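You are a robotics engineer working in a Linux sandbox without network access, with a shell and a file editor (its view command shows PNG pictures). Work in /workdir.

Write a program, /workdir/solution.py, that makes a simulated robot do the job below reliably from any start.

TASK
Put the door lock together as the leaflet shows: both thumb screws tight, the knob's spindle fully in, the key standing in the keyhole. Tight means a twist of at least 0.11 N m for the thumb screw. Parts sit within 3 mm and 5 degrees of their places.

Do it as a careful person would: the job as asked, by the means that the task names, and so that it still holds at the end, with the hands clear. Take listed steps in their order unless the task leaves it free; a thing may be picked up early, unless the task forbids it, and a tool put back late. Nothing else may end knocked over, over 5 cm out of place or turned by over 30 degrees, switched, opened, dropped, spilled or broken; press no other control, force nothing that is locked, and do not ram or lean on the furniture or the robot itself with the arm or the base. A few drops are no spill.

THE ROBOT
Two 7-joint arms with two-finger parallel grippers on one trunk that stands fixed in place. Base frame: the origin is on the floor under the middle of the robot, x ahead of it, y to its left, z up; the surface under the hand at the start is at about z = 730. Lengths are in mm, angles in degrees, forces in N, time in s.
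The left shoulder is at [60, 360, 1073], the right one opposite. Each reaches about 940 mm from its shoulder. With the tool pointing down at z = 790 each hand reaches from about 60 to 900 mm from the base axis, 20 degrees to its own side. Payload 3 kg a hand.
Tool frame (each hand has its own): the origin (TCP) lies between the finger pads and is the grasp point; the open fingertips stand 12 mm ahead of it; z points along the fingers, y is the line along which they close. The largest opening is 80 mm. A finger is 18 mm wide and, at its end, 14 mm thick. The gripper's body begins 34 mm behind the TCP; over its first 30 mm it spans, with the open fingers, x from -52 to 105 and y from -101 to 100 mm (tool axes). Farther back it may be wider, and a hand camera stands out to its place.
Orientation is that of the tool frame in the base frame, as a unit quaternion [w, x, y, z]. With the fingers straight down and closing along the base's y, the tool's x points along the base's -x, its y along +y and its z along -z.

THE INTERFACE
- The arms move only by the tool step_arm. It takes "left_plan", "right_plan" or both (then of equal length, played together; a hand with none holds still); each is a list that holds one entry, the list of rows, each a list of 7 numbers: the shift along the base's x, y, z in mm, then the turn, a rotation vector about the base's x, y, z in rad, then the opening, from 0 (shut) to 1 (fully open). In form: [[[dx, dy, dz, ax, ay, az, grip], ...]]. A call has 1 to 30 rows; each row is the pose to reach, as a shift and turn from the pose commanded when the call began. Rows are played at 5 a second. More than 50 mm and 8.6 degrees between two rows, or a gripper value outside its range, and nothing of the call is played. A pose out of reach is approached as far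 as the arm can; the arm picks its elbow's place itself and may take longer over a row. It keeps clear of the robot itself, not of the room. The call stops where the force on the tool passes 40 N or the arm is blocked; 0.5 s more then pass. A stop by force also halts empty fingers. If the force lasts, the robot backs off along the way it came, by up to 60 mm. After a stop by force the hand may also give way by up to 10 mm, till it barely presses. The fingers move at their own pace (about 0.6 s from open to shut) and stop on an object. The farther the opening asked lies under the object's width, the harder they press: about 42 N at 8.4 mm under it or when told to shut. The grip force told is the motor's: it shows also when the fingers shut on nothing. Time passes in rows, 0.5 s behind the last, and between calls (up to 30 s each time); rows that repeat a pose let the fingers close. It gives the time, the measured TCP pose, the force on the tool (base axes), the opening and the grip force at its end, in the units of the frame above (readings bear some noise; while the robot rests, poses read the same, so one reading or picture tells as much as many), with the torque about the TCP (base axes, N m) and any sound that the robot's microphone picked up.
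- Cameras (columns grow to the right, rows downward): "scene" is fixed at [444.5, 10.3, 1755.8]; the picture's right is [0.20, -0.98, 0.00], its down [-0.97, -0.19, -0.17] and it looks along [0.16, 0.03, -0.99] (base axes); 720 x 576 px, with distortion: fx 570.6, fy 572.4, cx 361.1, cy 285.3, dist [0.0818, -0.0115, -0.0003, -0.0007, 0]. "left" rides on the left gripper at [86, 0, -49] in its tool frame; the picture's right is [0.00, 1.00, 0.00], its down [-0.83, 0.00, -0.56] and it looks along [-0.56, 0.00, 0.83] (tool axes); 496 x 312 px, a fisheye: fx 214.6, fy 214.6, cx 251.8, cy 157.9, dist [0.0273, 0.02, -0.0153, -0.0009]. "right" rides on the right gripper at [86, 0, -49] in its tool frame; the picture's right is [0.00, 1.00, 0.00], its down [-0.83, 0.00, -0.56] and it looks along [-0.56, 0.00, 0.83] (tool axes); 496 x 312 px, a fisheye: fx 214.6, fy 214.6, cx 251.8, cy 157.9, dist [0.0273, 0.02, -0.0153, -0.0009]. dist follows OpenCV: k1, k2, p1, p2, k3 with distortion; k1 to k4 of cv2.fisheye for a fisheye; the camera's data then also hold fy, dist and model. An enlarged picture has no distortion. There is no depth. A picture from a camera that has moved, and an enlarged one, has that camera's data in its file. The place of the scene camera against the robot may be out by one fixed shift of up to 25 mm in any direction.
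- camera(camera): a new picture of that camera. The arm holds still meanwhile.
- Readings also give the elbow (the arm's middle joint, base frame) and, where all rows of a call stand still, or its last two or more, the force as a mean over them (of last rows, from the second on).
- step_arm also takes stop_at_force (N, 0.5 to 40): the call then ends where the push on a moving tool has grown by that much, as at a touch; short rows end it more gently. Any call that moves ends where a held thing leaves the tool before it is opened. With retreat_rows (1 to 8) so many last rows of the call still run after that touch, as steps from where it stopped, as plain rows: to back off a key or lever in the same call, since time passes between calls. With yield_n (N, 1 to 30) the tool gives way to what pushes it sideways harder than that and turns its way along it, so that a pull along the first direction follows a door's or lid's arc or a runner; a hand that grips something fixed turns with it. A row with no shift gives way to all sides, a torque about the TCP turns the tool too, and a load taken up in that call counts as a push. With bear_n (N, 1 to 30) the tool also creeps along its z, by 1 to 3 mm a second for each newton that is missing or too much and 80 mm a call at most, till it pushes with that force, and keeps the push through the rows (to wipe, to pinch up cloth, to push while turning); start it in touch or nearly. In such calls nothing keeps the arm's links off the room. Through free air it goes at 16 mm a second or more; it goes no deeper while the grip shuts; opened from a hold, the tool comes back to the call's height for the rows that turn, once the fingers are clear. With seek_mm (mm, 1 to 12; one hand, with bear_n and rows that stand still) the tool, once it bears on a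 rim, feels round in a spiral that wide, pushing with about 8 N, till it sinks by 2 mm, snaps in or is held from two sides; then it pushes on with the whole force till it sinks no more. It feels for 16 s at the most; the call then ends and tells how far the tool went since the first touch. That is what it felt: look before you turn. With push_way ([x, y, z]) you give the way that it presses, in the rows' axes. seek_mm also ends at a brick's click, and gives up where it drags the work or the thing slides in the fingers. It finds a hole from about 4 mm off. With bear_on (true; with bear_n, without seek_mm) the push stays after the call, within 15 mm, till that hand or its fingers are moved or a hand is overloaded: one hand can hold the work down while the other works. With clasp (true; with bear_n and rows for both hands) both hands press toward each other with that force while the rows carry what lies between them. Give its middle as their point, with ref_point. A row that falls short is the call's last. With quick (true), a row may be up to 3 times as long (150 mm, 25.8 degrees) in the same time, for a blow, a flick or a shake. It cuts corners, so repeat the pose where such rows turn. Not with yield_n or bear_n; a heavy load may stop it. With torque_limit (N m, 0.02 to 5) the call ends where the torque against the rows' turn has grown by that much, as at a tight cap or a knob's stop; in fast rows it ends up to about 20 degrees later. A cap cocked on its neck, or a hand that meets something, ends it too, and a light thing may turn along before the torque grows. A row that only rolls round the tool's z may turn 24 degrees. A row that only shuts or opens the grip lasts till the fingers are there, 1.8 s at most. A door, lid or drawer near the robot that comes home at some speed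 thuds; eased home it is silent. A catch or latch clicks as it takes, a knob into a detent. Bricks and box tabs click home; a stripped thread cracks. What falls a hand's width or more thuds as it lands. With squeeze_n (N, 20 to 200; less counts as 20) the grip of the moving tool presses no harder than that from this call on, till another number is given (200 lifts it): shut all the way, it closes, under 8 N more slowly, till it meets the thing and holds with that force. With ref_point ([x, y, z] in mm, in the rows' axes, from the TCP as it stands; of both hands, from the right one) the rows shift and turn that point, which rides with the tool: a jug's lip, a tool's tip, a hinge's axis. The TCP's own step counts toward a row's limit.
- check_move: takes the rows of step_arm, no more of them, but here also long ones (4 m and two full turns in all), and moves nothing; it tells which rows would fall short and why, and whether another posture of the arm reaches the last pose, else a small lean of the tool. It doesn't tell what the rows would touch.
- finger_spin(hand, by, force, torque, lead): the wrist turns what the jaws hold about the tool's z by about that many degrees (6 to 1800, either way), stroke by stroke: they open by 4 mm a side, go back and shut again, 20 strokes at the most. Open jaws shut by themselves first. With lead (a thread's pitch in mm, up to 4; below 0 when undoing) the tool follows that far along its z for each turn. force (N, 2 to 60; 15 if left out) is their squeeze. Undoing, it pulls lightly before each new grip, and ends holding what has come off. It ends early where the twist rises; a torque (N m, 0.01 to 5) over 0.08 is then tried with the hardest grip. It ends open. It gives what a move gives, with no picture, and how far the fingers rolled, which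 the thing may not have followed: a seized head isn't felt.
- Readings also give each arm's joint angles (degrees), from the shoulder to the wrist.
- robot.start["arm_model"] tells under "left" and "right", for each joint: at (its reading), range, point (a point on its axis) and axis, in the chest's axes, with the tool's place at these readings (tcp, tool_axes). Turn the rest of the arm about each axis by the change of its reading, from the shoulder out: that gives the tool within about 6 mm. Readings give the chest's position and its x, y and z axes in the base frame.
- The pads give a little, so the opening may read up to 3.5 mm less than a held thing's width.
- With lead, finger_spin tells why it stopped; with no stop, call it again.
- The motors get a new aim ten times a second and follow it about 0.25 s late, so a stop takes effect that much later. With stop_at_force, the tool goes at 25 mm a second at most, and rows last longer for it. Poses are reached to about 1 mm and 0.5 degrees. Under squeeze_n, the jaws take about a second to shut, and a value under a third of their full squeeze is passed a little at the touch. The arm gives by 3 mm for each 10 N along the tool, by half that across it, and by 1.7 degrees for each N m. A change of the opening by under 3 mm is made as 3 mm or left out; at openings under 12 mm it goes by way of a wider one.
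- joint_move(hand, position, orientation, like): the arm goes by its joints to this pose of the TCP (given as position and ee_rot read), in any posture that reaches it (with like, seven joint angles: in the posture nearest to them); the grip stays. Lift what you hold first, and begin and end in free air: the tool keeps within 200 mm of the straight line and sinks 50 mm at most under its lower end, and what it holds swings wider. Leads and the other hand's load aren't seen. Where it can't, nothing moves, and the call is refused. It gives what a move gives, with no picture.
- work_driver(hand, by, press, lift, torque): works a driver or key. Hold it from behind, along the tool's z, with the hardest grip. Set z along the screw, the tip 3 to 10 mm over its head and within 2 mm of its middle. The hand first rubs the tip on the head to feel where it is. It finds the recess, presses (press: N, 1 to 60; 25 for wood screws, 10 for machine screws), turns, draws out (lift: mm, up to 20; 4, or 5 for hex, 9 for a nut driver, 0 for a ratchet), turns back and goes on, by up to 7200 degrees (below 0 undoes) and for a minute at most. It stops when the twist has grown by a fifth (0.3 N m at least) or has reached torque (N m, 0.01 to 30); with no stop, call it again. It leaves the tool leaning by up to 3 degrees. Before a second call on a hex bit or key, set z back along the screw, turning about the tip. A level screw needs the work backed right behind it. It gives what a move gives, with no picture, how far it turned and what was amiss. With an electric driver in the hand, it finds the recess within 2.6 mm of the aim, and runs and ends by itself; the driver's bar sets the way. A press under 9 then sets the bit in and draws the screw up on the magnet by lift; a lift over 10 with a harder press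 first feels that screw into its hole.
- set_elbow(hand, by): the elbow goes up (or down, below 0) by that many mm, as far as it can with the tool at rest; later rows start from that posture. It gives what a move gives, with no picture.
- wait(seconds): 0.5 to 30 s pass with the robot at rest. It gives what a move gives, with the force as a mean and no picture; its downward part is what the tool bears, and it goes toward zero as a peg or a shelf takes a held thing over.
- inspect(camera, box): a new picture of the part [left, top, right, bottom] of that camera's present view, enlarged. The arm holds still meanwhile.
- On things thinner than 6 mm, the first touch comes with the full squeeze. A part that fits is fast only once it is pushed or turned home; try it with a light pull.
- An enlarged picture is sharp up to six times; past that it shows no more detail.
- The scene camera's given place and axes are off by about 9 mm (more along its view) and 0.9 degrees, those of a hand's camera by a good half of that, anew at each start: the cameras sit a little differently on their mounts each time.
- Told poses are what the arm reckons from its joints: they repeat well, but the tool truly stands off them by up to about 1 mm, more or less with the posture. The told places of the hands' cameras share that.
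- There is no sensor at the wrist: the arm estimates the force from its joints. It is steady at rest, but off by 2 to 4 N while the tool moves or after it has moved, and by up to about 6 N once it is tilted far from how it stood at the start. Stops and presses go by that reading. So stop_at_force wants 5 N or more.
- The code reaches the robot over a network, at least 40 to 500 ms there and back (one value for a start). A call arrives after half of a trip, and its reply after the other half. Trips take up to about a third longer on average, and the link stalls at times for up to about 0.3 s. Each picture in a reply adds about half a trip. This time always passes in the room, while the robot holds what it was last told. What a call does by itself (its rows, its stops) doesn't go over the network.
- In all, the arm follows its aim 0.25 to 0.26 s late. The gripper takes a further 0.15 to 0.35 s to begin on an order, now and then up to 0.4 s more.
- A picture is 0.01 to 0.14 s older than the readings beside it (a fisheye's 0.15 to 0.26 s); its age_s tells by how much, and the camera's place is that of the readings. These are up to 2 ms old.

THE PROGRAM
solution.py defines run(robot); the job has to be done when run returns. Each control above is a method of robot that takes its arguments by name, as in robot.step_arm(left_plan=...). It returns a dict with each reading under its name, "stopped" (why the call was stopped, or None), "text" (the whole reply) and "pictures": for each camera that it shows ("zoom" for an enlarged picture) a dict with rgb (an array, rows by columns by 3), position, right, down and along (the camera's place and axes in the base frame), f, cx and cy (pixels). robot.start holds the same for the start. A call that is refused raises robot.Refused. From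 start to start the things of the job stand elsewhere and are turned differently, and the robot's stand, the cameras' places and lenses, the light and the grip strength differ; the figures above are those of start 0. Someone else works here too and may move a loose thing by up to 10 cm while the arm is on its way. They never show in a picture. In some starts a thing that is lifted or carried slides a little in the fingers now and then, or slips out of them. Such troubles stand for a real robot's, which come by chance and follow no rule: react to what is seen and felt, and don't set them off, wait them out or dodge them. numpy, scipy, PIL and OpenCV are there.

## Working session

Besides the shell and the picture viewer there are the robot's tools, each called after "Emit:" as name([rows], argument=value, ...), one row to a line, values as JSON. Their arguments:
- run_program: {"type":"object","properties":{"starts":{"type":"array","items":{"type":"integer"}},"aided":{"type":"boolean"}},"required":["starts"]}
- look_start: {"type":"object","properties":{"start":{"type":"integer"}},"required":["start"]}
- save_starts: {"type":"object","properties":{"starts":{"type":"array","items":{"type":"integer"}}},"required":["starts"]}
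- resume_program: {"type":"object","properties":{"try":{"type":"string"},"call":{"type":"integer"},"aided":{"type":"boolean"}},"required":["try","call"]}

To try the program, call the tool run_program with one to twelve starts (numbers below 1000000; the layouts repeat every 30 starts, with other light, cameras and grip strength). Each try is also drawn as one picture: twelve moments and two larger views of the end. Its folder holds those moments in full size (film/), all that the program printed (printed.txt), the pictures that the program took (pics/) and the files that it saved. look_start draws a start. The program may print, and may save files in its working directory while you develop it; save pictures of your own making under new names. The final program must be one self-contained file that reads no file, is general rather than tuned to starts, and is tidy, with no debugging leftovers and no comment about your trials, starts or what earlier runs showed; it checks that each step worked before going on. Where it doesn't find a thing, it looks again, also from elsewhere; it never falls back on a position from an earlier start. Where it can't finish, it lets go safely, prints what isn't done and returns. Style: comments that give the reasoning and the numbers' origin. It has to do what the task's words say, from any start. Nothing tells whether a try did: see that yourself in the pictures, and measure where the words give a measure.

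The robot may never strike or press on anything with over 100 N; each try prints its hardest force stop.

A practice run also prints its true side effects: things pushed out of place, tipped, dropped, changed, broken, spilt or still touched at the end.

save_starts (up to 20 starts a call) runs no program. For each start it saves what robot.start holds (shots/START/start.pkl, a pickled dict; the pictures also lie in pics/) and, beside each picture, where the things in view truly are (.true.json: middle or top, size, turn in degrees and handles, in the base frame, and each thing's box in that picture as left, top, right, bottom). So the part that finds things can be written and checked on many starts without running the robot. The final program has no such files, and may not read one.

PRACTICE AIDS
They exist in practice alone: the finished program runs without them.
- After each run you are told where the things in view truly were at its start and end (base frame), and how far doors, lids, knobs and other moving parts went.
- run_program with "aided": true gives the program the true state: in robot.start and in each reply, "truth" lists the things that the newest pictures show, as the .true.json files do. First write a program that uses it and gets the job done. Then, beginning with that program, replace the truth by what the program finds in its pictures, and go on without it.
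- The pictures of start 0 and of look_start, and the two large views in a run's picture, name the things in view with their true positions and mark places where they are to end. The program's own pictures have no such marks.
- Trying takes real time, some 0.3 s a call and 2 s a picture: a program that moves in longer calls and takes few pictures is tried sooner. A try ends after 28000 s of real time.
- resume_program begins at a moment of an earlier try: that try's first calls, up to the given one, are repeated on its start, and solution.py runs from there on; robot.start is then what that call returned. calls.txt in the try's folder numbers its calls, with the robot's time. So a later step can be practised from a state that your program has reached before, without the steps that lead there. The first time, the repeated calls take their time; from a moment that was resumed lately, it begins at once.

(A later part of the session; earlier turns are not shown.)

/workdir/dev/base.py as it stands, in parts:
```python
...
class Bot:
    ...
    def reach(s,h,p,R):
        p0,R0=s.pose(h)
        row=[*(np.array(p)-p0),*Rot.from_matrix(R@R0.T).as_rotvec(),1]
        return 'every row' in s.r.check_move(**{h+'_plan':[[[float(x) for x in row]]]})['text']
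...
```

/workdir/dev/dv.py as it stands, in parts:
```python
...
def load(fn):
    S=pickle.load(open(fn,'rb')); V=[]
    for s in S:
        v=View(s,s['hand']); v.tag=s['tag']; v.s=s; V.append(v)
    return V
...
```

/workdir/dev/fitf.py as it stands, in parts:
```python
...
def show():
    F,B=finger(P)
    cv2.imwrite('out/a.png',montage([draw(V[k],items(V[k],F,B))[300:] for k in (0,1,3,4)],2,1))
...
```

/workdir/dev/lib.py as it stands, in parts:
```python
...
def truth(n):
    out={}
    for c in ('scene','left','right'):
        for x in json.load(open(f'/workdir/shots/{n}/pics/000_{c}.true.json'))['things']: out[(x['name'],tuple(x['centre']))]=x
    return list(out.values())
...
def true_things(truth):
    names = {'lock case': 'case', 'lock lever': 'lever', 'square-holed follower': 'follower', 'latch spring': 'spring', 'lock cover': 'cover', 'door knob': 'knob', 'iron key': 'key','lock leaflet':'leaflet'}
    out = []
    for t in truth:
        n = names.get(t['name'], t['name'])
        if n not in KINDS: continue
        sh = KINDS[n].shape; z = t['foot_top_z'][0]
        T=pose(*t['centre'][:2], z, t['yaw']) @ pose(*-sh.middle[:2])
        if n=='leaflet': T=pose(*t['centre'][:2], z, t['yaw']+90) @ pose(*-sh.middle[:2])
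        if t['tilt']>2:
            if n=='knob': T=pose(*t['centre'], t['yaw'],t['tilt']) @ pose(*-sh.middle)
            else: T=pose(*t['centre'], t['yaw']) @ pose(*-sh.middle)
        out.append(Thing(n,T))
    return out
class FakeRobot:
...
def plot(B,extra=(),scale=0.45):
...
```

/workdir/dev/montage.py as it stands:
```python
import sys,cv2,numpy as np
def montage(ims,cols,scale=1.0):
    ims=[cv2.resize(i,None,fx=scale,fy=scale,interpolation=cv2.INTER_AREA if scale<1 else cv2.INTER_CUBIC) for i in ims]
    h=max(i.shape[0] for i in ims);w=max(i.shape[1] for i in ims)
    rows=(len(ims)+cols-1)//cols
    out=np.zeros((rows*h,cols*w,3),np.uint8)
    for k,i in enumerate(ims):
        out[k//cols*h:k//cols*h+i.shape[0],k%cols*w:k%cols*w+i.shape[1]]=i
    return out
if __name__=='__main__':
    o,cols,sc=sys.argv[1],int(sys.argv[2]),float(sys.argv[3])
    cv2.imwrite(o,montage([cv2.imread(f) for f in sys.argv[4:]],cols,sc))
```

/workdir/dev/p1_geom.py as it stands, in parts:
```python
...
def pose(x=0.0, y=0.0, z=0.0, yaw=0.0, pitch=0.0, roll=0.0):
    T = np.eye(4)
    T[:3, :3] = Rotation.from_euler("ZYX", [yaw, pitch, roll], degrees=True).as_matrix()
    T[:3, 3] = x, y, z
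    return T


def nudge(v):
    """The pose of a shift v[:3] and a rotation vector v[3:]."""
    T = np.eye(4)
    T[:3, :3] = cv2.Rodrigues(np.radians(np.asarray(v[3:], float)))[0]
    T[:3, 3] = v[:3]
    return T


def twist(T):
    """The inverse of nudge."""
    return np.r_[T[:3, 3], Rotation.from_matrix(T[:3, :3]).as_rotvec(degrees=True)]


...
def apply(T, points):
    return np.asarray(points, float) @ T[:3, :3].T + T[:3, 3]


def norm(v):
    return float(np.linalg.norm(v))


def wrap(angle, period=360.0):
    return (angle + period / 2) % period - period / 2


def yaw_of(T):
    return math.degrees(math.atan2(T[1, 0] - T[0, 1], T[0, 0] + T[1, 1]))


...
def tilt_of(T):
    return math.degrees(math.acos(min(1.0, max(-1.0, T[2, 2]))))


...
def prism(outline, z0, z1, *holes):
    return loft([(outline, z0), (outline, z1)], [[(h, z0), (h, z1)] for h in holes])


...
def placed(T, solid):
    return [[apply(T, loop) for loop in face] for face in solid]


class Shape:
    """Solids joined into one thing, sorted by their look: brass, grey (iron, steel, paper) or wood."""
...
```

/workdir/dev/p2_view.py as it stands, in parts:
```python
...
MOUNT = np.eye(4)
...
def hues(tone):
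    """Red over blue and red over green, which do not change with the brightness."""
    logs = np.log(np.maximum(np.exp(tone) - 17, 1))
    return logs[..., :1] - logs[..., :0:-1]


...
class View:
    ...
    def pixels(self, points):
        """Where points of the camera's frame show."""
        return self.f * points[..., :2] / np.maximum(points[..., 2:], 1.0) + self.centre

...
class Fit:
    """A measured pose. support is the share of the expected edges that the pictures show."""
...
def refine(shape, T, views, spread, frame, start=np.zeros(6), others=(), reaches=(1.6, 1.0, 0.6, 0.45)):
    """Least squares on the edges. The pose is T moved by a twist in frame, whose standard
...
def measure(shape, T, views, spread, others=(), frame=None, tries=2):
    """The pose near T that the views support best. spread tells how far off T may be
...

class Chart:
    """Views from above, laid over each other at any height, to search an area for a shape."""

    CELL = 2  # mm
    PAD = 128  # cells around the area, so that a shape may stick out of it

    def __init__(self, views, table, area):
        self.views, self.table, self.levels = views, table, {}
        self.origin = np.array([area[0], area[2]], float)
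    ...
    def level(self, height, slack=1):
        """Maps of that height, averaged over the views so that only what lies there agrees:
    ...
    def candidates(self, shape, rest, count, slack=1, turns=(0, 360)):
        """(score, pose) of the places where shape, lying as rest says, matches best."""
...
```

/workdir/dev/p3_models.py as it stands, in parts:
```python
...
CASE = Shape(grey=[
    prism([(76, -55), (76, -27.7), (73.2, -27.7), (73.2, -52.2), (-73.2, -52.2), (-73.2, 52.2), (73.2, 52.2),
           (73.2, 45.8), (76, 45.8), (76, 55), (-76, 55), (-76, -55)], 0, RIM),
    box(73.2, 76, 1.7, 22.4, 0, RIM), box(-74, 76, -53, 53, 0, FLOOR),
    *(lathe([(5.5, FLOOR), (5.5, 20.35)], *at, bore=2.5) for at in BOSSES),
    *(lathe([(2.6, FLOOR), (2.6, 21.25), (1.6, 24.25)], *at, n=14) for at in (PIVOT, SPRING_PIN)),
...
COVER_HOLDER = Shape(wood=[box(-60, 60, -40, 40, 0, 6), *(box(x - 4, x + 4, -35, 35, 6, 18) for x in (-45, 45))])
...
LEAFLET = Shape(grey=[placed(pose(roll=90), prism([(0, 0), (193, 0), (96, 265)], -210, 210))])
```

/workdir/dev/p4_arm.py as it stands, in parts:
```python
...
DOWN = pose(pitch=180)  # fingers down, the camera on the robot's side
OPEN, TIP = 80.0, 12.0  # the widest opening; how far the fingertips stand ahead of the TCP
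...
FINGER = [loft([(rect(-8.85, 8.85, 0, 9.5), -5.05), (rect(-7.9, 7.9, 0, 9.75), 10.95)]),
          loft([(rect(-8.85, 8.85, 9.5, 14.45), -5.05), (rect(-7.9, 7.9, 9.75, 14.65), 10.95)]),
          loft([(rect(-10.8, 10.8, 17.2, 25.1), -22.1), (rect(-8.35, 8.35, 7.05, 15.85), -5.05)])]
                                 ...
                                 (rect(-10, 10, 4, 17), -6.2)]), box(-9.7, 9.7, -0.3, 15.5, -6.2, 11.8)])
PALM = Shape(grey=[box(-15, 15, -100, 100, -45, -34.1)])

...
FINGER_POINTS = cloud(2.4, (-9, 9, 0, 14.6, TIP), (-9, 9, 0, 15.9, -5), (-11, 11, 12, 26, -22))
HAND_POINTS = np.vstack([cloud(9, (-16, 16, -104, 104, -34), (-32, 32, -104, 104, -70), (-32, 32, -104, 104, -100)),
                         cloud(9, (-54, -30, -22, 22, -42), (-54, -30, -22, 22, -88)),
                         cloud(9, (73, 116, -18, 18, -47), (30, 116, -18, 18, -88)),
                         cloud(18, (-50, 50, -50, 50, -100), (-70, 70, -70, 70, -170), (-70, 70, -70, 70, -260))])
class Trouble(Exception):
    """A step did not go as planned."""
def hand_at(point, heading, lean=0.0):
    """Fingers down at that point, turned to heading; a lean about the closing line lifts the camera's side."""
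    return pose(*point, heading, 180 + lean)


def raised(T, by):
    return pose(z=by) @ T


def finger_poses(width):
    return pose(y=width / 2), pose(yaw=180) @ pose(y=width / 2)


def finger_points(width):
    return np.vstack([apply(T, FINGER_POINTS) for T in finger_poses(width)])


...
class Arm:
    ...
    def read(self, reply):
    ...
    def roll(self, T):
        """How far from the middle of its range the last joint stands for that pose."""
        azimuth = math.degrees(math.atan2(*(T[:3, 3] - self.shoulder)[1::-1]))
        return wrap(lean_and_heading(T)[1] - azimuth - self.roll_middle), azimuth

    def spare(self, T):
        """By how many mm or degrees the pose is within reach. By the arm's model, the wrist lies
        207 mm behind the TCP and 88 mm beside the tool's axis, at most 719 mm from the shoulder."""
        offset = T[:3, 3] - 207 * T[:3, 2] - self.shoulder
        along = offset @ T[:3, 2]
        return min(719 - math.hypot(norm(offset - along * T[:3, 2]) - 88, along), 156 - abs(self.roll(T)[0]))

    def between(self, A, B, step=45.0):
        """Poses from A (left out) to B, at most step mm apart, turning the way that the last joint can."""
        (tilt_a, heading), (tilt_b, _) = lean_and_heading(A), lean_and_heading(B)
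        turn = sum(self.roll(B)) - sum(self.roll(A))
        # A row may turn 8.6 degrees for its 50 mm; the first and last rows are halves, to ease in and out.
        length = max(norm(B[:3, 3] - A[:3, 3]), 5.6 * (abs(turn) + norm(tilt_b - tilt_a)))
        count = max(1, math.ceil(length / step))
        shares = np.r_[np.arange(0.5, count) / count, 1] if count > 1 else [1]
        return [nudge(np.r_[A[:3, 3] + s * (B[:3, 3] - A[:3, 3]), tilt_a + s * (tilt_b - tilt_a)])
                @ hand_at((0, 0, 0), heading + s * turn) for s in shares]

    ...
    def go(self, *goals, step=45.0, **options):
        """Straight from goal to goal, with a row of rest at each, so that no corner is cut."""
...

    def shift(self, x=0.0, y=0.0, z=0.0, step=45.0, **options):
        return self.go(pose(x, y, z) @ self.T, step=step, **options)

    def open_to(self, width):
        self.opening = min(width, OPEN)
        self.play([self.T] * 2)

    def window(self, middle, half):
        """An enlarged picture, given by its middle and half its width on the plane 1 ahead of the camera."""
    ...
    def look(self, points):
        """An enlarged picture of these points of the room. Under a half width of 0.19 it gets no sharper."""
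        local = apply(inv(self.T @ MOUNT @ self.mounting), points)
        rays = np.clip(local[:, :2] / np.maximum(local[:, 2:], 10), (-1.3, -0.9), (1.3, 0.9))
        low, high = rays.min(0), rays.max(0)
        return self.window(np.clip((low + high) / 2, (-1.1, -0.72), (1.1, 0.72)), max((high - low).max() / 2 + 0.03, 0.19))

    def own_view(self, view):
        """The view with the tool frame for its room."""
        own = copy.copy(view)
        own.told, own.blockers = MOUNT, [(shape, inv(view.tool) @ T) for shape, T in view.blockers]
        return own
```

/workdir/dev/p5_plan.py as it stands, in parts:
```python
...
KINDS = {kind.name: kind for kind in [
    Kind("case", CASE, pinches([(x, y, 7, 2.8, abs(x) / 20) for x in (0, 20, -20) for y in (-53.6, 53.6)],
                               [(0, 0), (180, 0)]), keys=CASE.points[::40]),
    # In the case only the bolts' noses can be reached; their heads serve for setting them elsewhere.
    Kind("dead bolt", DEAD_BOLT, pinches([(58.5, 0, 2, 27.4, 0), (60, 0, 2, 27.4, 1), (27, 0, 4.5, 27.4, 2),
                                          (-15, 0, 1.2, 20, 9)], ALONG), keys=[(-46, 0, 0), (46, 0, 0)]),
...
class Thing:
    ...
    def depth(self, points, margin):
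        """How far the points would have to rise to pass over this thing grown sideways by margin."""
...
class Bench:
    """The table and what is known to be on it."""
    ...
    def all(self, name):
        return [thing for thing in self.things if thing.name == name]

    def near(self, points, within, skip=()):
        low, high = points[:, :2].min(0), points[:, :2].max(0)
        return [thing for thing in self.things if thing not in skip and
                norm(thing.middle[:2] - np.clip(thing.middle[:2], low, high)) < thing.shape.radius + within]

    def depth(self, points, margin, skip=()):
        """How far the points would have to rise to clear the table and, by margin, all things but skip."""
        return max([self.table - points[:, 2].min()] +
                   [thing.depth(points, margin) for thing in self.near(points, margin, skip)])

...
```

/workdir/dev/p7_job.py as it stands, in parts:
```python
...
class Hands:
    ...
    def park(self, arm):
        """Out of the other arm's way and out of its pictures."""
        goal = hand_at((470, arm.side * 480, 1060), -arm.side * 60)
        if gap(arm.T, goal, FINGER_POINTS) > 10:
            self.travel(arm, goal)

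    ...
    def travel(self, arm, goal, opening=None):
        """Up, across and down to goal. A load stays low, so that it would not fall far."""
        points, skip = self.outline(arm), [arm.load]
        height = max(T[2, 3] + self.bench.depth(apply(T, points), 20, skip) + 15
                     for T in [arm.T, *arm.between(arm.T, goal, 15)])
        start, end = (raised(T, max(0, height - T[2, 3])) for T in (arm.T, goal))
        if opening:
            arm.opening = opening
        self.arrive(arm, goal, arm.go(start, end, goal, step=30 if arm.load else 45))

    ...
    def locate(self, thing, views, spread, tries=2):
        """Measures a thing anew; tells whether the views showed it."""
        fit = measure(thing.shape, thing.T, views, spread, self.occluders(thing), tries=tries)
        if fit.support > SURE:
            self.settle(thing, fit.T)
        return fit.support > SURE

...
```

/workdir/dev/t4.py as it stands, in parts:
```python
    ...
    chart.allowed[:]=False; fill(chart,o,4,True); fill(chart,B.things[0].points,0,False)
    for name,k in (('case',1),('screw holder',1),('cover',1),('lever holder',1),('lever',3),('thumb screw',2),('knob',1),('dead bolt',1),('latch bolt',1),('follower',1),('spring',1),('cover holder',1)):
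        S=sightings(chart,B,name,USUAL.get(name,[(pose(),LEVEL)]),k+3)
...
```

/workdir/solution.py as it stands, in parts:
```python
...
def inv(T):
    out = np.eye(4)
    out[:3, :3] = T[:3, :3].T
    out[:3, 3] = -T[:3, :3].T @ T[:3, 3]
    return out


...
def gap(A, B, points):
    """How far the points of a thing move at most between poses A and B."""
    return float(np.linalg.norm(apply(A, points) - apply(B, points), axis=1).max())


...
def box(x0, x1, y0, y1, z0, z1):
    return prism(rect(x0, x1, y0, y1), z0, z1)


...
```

```bash
cd /workdir
cat > dev/p6_find.py <<'E'
# ----------------------------------------------------------------------------
# Getting about, and finding things on the table.
# ----------------------------------------------------------------------------

SURE = 0.42  # a fit with less support than this is not trusted
LEVEL = (2, 2, 0.7, 0.3, 0.3, 2)  # how far off a level thing may be where a chart puts it
ASKEW = (3, 3, 5, 6, 6, 2.5)  # and one that may lean on another
# The knob on its side rests on its dome and on the spindle's end.
KNOB_LYING = pose(z=23.1, pitch=70.5) @ pose(z=-57)
# How each thing usually lies: (pose over the table, how far off that may be).
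USUAL = {"lever": [(pose(z=20), LEVEL)], "thumb screw": [(pose(z=27), LEVEL)], "key": [(pose(z=6), LEVEL)],
         "cover": [(pose(z=12), ASKEW), (pose(), LEVEL)], "knob": [(pose(), LEVEL), (KNOB_LYING, ASKEW)]}
# The holders' places for their parts.
SLOTS = {"screw holder": [("thumb screw", pose(-75, 0, 27)), ("thumb screw", pose(-30, 0, 27)), ("key", pose(15, 0, 6))],
         "lever holder": [("lever", pose(x, -30.3, 20, 90)) for x in (-55, 0, 55)]}
AREA = 480, 1000, -680, 680  # the part of the room that the hands reach


def fill(chart, points, margin, value):
    """Allows or forbids the chart's cells within margin of the points' hull."""
    mask = np.zeros(chart.allowed.shape, np.uint8)
    hull = cv2.convexHull(np.int32(np.rint((points[:, :2] - chart.origin) / chart.CELL)))
    cv2.fillConvexPoly(mask, hull, 1)
    if margin:
        cv2.polylines(mask, [hull], True, int(margin > 0), 2 * round(abs(margin) / chart.CELL))
    chart.allowed[mask > 0] = value


def table_outline(chart):
    """The hull of the large patches of wood."""
    wood = chart.level(2)[-1, chart.PAD:-chart.PAD, chart.PAD:-chart.PAD]
    wood = cv2.morphologyEx(np.uint8(cv2.blur(np.float32(wood), (5, 5)) > 70), cv2.MORPH_OPEN, np.ones((9, 9)))
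    patches = cv2.findContours(cv2.morphologyEx(wood, cv2.MORPH_CLOSE, np.ones((3, 3))), cv2.RETR_EXTERNAL,
                               cv2.CHAIN_APPROX_SIMPLE)[0]
    largest = max(map(cv2.contourArea, patches))
    cells = np.vstack([patch for patch in patches if cv2.contourArea(patch) > 0.3 * largest])
    return cv2.convexHull(np.float32(cells * chart.CELL + chart.origin))


def find_leaflet(chart, outline):
    """The leaflet stands at the back and faces the robot; its foot is all that is needed."""
    chart.allowed[:] = False
    fill(chart, outline[:, 0], 0, True)
    chart.allowed[:, :chart.size[0] // 2] = False
    foot = Shape(grey=[placed(pose(roll=90), prism([(0, 0), (11, 0), (11, 30)], -210, 210))])
    T = chart.candidates(foot, pose(), 1, 3, (-45, 45))[0][1]
    return measure(LEAFLET, T, chart.views, (3, 10, 0.1, 0.1, 0.1, 1), frame=T).T


def mounting_from(arm, pads, cases, table):
    """The camera's mounting, and the case's pose, that explain these (view, fit) pairs best.
    The fingers, whose place in the tool is known, fix its shift; the case, which has to
    stay where it is when seen from all sides, fixes its turn."""
    old, case = arm.mounting, cases[0][1].T if cases else np.eye(4)
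    # No fit is taken for better than the arm's own reckoning: 0.15 mm between postures.
    sights = [(view, fit, frame, np.linalg.cholesky(np.linalg.inv(
        np.linalg.inv(fit.information + 1e-3 * np.eye(6)) + np.diag(np.repeat(floor, 3) ** 2))).T)
        for group, frame, floor in ((pads, MOUNT, (0.05, 0.03)), (cases, pose(*apply(case, CASE.middle)), (0.15, 0.05)))
        for view, fit in group]

    def lying(x):
        return pose(*case[:2, 3], table) @ nudge(x[6:]) @ pose(yaw=yaw_of(case))

    def misfit(x):
        rows = [x / [4, 4, 7, 0.35, 0.35, 0.35, 50, 50, 2, 0.15, 0.15, 20]]
        for view, fit, frame, root in sights:
            seen = view.told @ old @ inv(view.told @ nudge(x[:6])) @ (np.eye(4) if frame is MOUNT else lying(x))
            rows.append(root @ twist(inv(frame) @ seen @ inv(fit.T) @ frame))
        return np.concatenate(rows)

    x = least_squares(misfit, np.r_[twist(old), np.zeros(6)], loss="soft_l1").x
    return nudge(x[:6]), lying(x)


class Motion:
    """Moves one hand at a time over what stands on the table."""

    def __init__(self, robot):
        self.robot = robot
        self.arms = [Arm(robot, "left"), Arm(robot, "right")]
        self.bench = Bench(self.arms, 730.0)

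    def park(self, arm):
        """Out of the other arm's way and out of its pictures."""
        goal = hand_at((470, arm.side * 480, 1060), -arm.side * 60)
        if gap(arm.T, goal, FINGER_POINTS) > 10:
            self.travel(arm, goal)

    def use(self, arm):
        for other in self.arms:
            if other is not arm:
                self.park(other)

    def travel(self, arm, goal, opening=None):
        """Up, across and down to goal. A load stays low, so that it would not fall far."""
        points, skip = arm.outline(), [arm.load]
        height = max(T[2, 3] + self.bench.depth(apply(T, points), 20, skip) + 15
                     for T in [arm.T, *arm.between(arm.T, goal, 15)])
        start, end = (arm.within_reach(raised(T, max(0, height - T[2, 3]))) for T in (arm.T, goal))
        arm.opening = opening or arm.opening
        arm.reach(start, end, goal, step=30 if arm.load else 45)


class Sight(Motion):
    """Finds out where things are."""

    def __init__(self, robot):
        super().__init__(robot)
        self.case = None

    def occluders(self, points, skip):
        return [(other.shape, other.T) for other in self.bench.near(points, 90, [skip])]

    def locate(self, thing, views, spread, tries=2):
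        """Measures a thing anew; tells whether the views showed it."""
        fit = measure(thing.shape, thing.T, views, spread, self.occluders(thing.points, thing), tries=tries)
        if fit.support > SURE:
            self.settle(thing, fit.T)
        return fit.support > SURE

    def settle(self, thing, T):
        thing.T = T
        if thing is self.case:
            for part in self.bench.things:
                if part.seat is not None:
                    part.T = T @ part.seat

    def stands(self, arm, point, headings, distance):
        """For each heading (from the way that the arm points) a free pose whose camera has the point before it."""
        azimuth = arm.roll(pose(*point) @ DOWN)[1]
        for heading in headings:
            # From straight above if the reach allows; else more and more from the side.
            for lean, row, far in ((23, -0.2, 1), (34, 0, 1), (0, -0.2, 1), (0, 0.1, 1.15), (-18, 0.1, 1.3), (-25, 0.1, 1.7)):
                T = hand_at((0, 0, 0), azimuth + heading, lean)
                T = pose(*(point - apply(T @ MOUNT, far * distance * np.array([0, row, 1])))) @ T
                # 100 mm over the table is above the key, the tallest part.
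                if (arm.spare(T) > 5 and T[2, 3] > self.bench.table + 100
                        and self.bench.depth(apply(T, arm.outline()), 25) < -15):
                    yield T
                    break

    def nearer_arm(self, point):
        return min(self.arms, key=lambda arm: norm(point - arm.shoulder))

    def close_views(self, points, count=1, distance=200, arm=None):
        """Pictures of these points from count sides."""
        middle = (points.min(0) + points.max(0)) / 2
        arm, views = arm or self.nearer_arm(middle), []
        self.use(arm)
        headings = -arm.side * np.array([0, 180, 90, -90, 135, 45])
        for T in itertools.islice(self.stands(arm, middle, headings, distance), count):
            self.travel(arm, T, OPEN)
            views.append(arm.look(points))
        return views

    def survey(self, arm, x=650):
        """The arm's half of the table from two stands 400 mm above it, the camera looking straight down."""
        self.use(arm)
        views, T = [], hand_at((0, 0, 0), 180, 34.2)
        for y in (420, 140):
            self.travel(arm, pose(*(np.array([x, arm.side * y, self.bench.table + 400]) - apply(T, MOUNT[:3, 3]))) @ T, OPEN)
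            views += [arm.window(np.array(middle), 0.33) for middle in itertools.product((-0.3, 0.3), (-0.5, 0.1))]
        arm.wood = np.median(np.vstack([hues(view.tone[::8, ::8]).reshape(-1, 2) for view in views]), 0)
        return views

    def see_fingers(self, arm):
        """A first calibration of the camera on the hand's own fingers; gives the views and their fits."""
        self.travel(arm, hand_at((600, arm.side * 430, 1000), 0))
        shots = []
        for width in (20, 50, 80):
            arm.open_to(width)
            view = arm.own_view(arm.look(apply(arm.T, np.r_[finger_points(width + 8), [(15, 0, -36)]])))
            view.blockers = []
            solids = [placed(T, solid) for T in finger_poses(arm.width) for solid in FINGER]
            shots.append((view, Shape(grey=[*solids, PALM_SOLID])))
        for spread in ((3.5, 3.5, 7, 0.3, 0.3, 0.3), (1, 1, 1.5, 0.3, 0.3, 0.3)):
            pads = [(view, measure(shape, np.eye(4), [view], spread, frame=MOUNT)) for view, shape in shots]
            arm.mounting = mounting_from(arm, pads, [], 0)[0]
        return shots

    def calibrate(self, arm, shots):
        """Completes the camera's calibration on the case, seen from three sides."""
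        views = self.close_views(self.case.points, 3, 215, arm)
        for spread in ((3, 3, 2, 0.5, 0.5, 1.5), (0.8, 0.8, 0.8, 0.4, 0.4, 0.5)):
            pads = [(view, measure(shape, np.eye(4), [view], (1, 1, 1.5, 0.3, 0.3, 0.3), frame=MOUNT)) for view, shape in shots]
            cases = [(view, measure(CASE, self.case.T, [view], spread, tries=3)) for view in views]
            cases = [(view, fit) for view, fit in cases if fit.support > SURE]
            if not cases:
                return False
            arm.mounting, self.case.T = mounting_from(arm, pads, cases, self.bench.table)
        return len(cases) > 1

    def open_chart(self, views, area=AREA, skip=None):
        """A chart in which the table's free parts are allowed."""
        chart = Chart(views, self.bench.table, area)
        self.mask(chart, skip)
        return chart

    def mask(self, chart, skip=None, only=None):
        chart.allowed[:] = False
        fill(chart, self.bench.outline[:, 0], 4, True)
        for thing in self.bench.things:
            if thing is not skip and (only is None or thing.name in only):
                fill(chart, thing.points, 0, False)

    def sightings(self, chart, name, rests, count, thing=None):
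        """(score, pose, spread) of the likeliest places of a thing, the best first. The score adds
        the match in the chart to the share of its edges that the pictures themselves show."""
        shape, found = KINDS[name].shape, []
        for rest, spread in rests:
            rolls = tilt_of(rest) < 5 and name in ("thumb screw", "knob")
            for match, T in chart.candidates(shape, rest, count, 3 if spread is ASKEW else 1, (0, 1 if rolls else 360)):
                others = self.occluders(apply(T, shape.points), thing)
                fit = measure(shape, T, chart.views, spread, others)
                if spread is ASKEW:
                    fit = measure(shape, fit.T, chart.views, np.multiply(spread, 0.4), others)
                found.append((match + fit.support, fit.T, spread))
        return sorted(found, key=lambda entry: -entry[0])

    def confirm(self, name, sightings, thing=None):
        """The pose of that sighting which a close look bears out best, or None."""
        shape, best = KINDS[name].shape, Fit(None, SURE + 0.1, None, 0)
        for score, T, spread in sightings[:4]:
            if score > 0.65 and best.support < 0.68:
                points = apply(T, shape.points)
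                views = self.close_views(np.r_[points - 12, points + 12])
                fit = measure(shape, T, views, np.multiply(spread, 0.7), self.occluders(points, thing), tries=3)
                best = max(best, fit, key=lambda entry: entry.support)
        return best.T

    def add(self, name, T):
        self.bench.things.append(Thing(name, T))
        return self.bench.things[-1]

    def find_holder(self, chart, name):
        """Wood on wood shows poorly, so a holder is told by the parts that it carries."""
        part, slots = SLOTS[name][0][0], [T for kind, T in SLOTS[name] if kind != "key"]
        shape, holder = KINDS[part].shape, KINDS[name].shape
        if part == "lever":
            guesses = [T @ inv(slot) for _, T, _ in self.sightings(chart, part, USUAL[part], 4)[:2] for slot in slots]
        else:
            guesses = [T @ pose(yaw=turn) for _, T, _ in self.sightings(chart, name, [(pose(), LEVEL)], 3) for turn in (0, 180)]
        scored = []
        for T in guesses:
            fit = measure(holder, T, chart.views, (2, 2, 0.3, 0.1, 0.1, 1), [(shape, T @ slot) for slot in slots])
            fits = [measure(shape, fit.T @ slot, chart.views, LEVEL, [(holder, fit.T)]) for slot in slots]
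            scored.append((fit.support + 2 * np.mean([f.support for f in fits]), fit.T, [f.T for f in fits]))
        _, T, poses = max(scored, key=lambda entry: entry[0])
        self.add(name, T)
        for (kind, slot), found in itertools.zip_longest(SLOTS[name], poses):
            self.add(kind, T @ slot if found is None else found)

    def find_cover_holder(self, chart):
        """It may lie mostly under the cover, so each of its edges that show counts, not their share."""
        self.mask(chart, only=("leaflet", "case", "screw holder", "lever holder"))
        fits = [measure(COVER_HOLDER, T, chart.views, LEVEL, self.occluders(apply(T, COVER_HOLDER.points), None))
                for _, T in chart.candidates(COVER_HOLDER, pose(), 10)]
        cover = self.bench.all("cover")[0]
        chart.allowed[:] = False
        fill(chart, cover.points, 50, True)
        fits += [measure(COVER_HOLDER, T, chart.views, LEVEL, self.occluders(cover.points, None))
                 for _, T in chart.candidates(COVER_HOLDER, pose(), 14)]
        self.add("cover holder", max(fits, key=lambda fit: (fit.support - 0.3) * math.sqrt(fit.count)).T)

    def find_case(self, views):
        chart = Chart(views, self.bench.table, AREA)
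        self.bench.things, self.bench.outline = [], table_outline(chart)
        self.add("leaflet", find_leaflet(chart, self.bench.outline))
        # Till the cameras are calibrated, their pictures do not agree; so each is searched alone.
        found = [entry for arm in self.arms for entry in self.sightings(
            self.open_chart([view for view in views if view.arm is arm]), "case", [(pose(), LEVEL)], 2)]
        return [T for _, T, _ in sorted(found, key=lambda entry: -entry[0])]

    def find_parts(self, views):
        """All things but the case, the large and plain ones first, so that they are not taken for small ones."""
        chart = self.open_chart(views)
        self.add("cover", self.sightings(chart, "cover", USUAL["cover"], 3)[0][1])
        for name in SLOTS:
            self.mask(chart)
            self.find_holder(chart, name)
        for name in ("knob", "dead bolt", "latch bolt", "follower", "spring"):
            # A bolt may lie half under the cover.
            self.mask(chart, self.bench.all("cover")[0] if "bolt" in name else None)
            self.add(name, self.pick(chart, name, USUAL.get(name, [(pose(), LEVEL)])))
        self.find_cover_holder(chart)

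    def pick(self, chart, name, rests):
        found = self.sightings(chart, name, rests, 5)
        self.scores[name] = [round(100 * f[0]) for f in found[:2]]
        return found[0][1]


E
python3 - <<'E'
import re
p='/workdir/dev/p4_arm.py'; s=open(p).read()
s=s.replace("PALM = Shape(grey=[box(-15, 15, -100, 100, -45, -34.1)])","PALM_SOLID = box(-15, 15, -100, 100, -45, -34.1)\nPALM = Shape(grey=[PALM_SOLID])")
s=s.replace('''    def between(self, A, B''','''    def within_reach(self, T):
        """T, drawn toward the shoulder by up to 60 mm if it lies too far out."""
        inward = (self.shoulder - T[:3, 3])[:2]
        options = (pose(*by * inward / norm(inward)) @ T for by in range(0, 61, 2))
        return next((option for option in options if self.spare(option) > 0), T)

    def outline(self):
        """Points of the hand and of its load, in the tool frame."""
        points = [HAND_POINTS, finger_points(self.width)[::3], finger_points(max(self.width, self.opening))[::3]]
        return np.vstack(points + ([apply(self.hold, self.load.kind.skin)] if self.load else []))

    def between(self, A, B''')
s=s.replace('''    def shift(self, x=0.0, y=0.0, z=0.0, step=45.0, **options):
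        return self.go(pose(x, y, z) @ self.T, step=step, **options)
''','''    def reach(self, *goals, step=45.0):
        """As go, where nothing should be in the way."""
        stopped = self.go(*goals, step=step)
        if stopped or gap(self.T, goals[-1], FINGER_POINTS) > 4:
            raise Trouble(f"the {self.name} hand did not get where it was sent ({stopped})")
''')
open(p,'w').write(s)
E
cat > dev/t5.py <<'E'
exec(open('/workdir/dev/lib.py').read())
for n in map(int,sys.argv[1:]):
    t0=time.time(); V=survey(n); TT=true_things(truth(n))
    S=Sight(FakeRobot(n)); S.scores={}
    for a,v in zip(S.arms,(V[0],V[-1])): a.mounting,a.wood=v.arm.mounting,v.arm.wood
    for v in V: v.arm=S.arms[v.arm.name=='right']
    S.case=S.add('case',S.find_case(V)[0]); S.find_parts(V)
    out=f'{n}'
    for t in S.bench.things:
        tr=[x for x in TT if x.name==t.name]
        if t.name=='leaflet': continue
        if not tr: out+=f' ?{t.name}'; continue
        x=min(tr,key=lambda x:norm(x.middle-t.middle)); d=norm((x.middle-t.middle)[:2]); a=abs(wrap(yaw_of(x.T)-yaw_of(t.T),180 if t.name=='cover holder' else 360))
        if d>5 or (a>8 and t.name not in('knob','thumb screw')): out+=f' !!{t.name} {d:.0f} {a:.0f}'
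    print(out,list(S.scores.values()),round(time.time()-t0),flush=True)
    cv2.imwrite(f'out/f{n}.png',plot(S.bench))
E
mv dev/p7_job.py dev/old_p7.py; export OMP_NUM_THREADS=1; (python3 dev/t5.py $(seq 0 2 29) > /tmp/a.txt 2>&1 &  python3 dev/t5.py $(seq 1 2 29) > /tmp/b.txt 2>&1; wait); sort -n /tmp/a.txt /tmp/b.txt
```

```text
0 !!cover holder 107 73 [[150, 91], [149, 80], [152, 85], [137, 115], [126, 70]] 18
1 [[158, 81], [146, 88], [150, 102], [145, 118], [121, 77]] 18
2 !!cover holder 439 74 [[138, 82], [154, 90], [163, 103], [143, 116], [128, 87]] 17
3 !!follower 10 176 [[139, 72], [160, 89], [138, 81], [117, 100], [131, 77]] 17
4 ?lever holder [[137, 76], [161, 87], [145, 87], [135, 98], [116, 72]] 18
5 [[152, 79], [138, 71], [143, 88], [125, 88], [117, 82]] 19
6 ?lever holder [[83, 62], [138, 63], [135, 85], [155, 127], [128, 80]] 18
7 [[165, 68], [148, 85], [152, 89], [142, 116], [111, 76]] 19
8 [[143, 63], [134, 78], [115, 71], [142, 122], [108, 67]] 19
9 [[146, 72], [148, 88], [155, 106], [145, 120], [133, 83]] 19
10 ?cover holder [[154, 81], [139, 67], [140, 88], [137, 98], [106, 76]] 18
11 [[138, 68], [135, 74], [169, 111], [108, 84], [118, 76]] 18
12 [[156, 68], [135, 74], [159, 99], [126, 103], [125, 74]] 18
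13 ?lever holder [[144, 65], [142, 83], [136, 76], [125, 99], [128, 88]] 19
14 !!cover holder 921 67 [[131, 70], [146, 69], [131, 86], [115, 98], [133, 78]] 18
15 !!cover holder 417 72 [[105, 66], [145, 84], [135, 86], [140, 125], [117, 71]] 19
16 !!cover holder 434 88 [[115, 63], [141, 88], [145, 88], [118, 93], [120, 84]] 18
17 ?lever holder [[164, 69], [158, 85], [153, 98], [130, 111], [118, 76]] 19
18 !!cover holder 448 76 [[144, 79], [139, 73], [153, 93], [112, 83], [117, 70]] 18
19 [[139, 65], [157, 99], [113, 63], [115, 95], [133, 78]] 19
20 ?lever holder [[149, 68], [142, 77], [153, 96], [108, 89], [122, 81]] 18
21 ?lever holder [[142, 75], [159, 89], [111, 69], [120, 91], [125, 75]] 17
22 !!cover holder 105 88 [[140, 82], [145, 75], [155, 100], [138, 107], [133, 80]] 17
23 [[137, 62], [135, 75], [144, 90], [147, 117], [124, 67]] 18
24 ?cover holder [[135, 77], [152, 81], [152, 91], [121, 91], [113, 78]] 18
25 ?lever holder [[106, 66], [146, 80], [140, 79], [124, 105], [114, 72]] 18
26 [[99, 77], [152, 83], [153, 98], [114, 106], [72, 64]] 18
27 ?lever holder [[156, 86], [136, 77], [159, 95], [133, 103], [131, 73]] 18
28 ?lever holder [[148, 70], [133, 79], [147, 99], [76, 66], [135, 76]] 18
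29 [[131, 75], [145, 82], [158, 92], [143, 101], [123, 79]] 18
```

```bash
cd /workdir && cat > /tmp/a.py <<'E'
exec(open('/workdir/dev/lib.py').read())
ims=[]
for n,name in ((3,'follower'),(28,'follower'),(26,'spring'),(6,'knob'),(0,'cover'),(2,'cover'),(14,'cover'),(22,'cover')):
    V=survey(n); t=[x for x in true_things(truth(n)) if x.name==name][0]
    v=min(V,key=lambda v:norm(v.pixels(apply(inv(v.camera),t.middle))-248))
    c=v.pixels(apply(inv(v.camera),t.middle)); r=50 if name!='cover' else 240
    ims.append(cv2.resize(cv2.getRectSubPix(v.rgb[:,:,::-1].copy(),(2*r,2*r),tuple(map(float,c))),(330,330),interpolation=cv2.INTER_CUBIC))
cv2.imwrite('out/a.png',montage(ims,4))
E
OMP_NUM_THREADS=1 python3 /tmp/a.py
```

```text
(no output)
```

View /workdir/out/a.png

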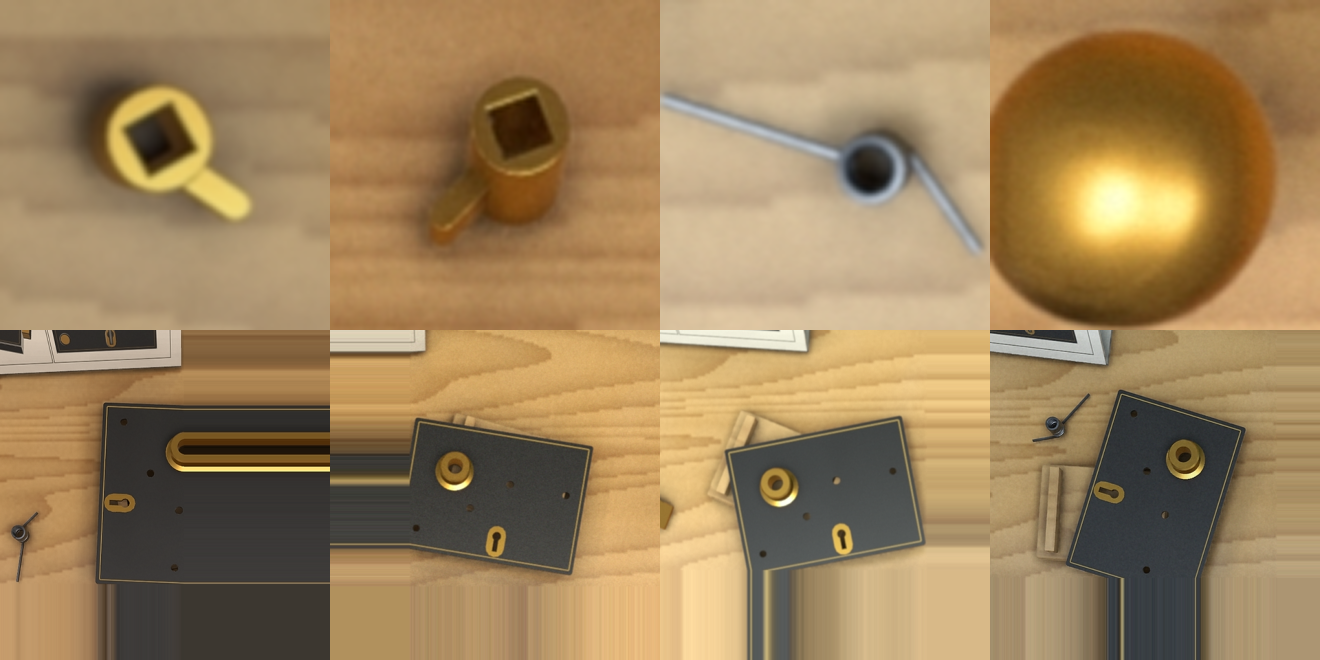

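```bash
cd /workdir && python3 - <<'E'
p='/workdir/dev/p6_find.py'; s=open(p).read()
a=s.index('    def find_cover_holder'); b=s.index('    def find_case')
s=s[:a]+'''    def find_cover_holder(self, chart):
        """It may lie mostly under the cover. What the cover hides then speaks neither for nor against a place."""
        cover = self.bench.all("cover")[0]
        chart.allowed[:] = False
        fill(chart, cover.points, 8, True)
        hidden = np.pad(chart.allowed, chart.PAD)
        self.mask(chart)
        for maps in (chart.level(height) for height in range(2, 20, 4)):
            maps[:, hidden] = maps[:, np.pad(chart.allowed, chart.PAD)].mean(1)[:, None]
        self.mask(chart, cover)
        # Only the holder can keep all of the cover off the table.
        if cover.points[:, 2].min() > self.bench.table + 12:
            chart.allowed[:] = False
            fill(chart, cover.middle[None], 60, True)
        fits = [measure(COVER_HOLDER, T, chart.views, LEVEL, self.occluders(apply(T, COVER_HOLDER.points), None))
                for _, T in chart.candidates(COVER_HOLDER, pose(), 12)]
        self.add("cover holder", max(fits, key=lambda fit: (fit.support - 0.2) * math.sqrt(fit.count)).T)

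'''+s[b:]
open(p,'w').write(s)
p='/workdir/dev/p2_view.py'; s=open(p).read()
s=s.replace('''class Chart:''','''def best_yaw(shape, T, views, others=(), period=360):
    """A round thing's edges fit at any yaw, so all of them are tried for the rest of it."""
    spread = np.array([0.3, 0.3, 0.3, 0.3, 0.3, 4])
    return max((refine(shape, T @ pose(yaw=yaw), views, spread, T, others=others) for yaw in range(0, period, 10)),
               key=lambda fit: fit.support)


class Chart:''')
open(p,'w').write(s)
E
export OMP_NUM_THREADS=1; (python3 dev/t5.py 0 2 14 15 5 6 7 13 17 28 > /tmp/a.txt 2>&1 &  python3 dev/t5.py 16 18 22 1 9 19 20 21 23 29 > /tmp/b.txt 2>&1; wait); sort -n /tmp/a.txt /tmp/b.txt | sed 's/\[\[.*//'
```

```text
0 
1 
2 !!cover holder 18 84 
5 
6 ?lever holder 
7 
9 
13 ?lever holder 
14 
15 
16 !!cover holder 49 90 
17 ?lever holder 
18 
19 
20 ?lever holder 
21 ?lever holder 
22 
23 
28 ?lever holder 
29 
```

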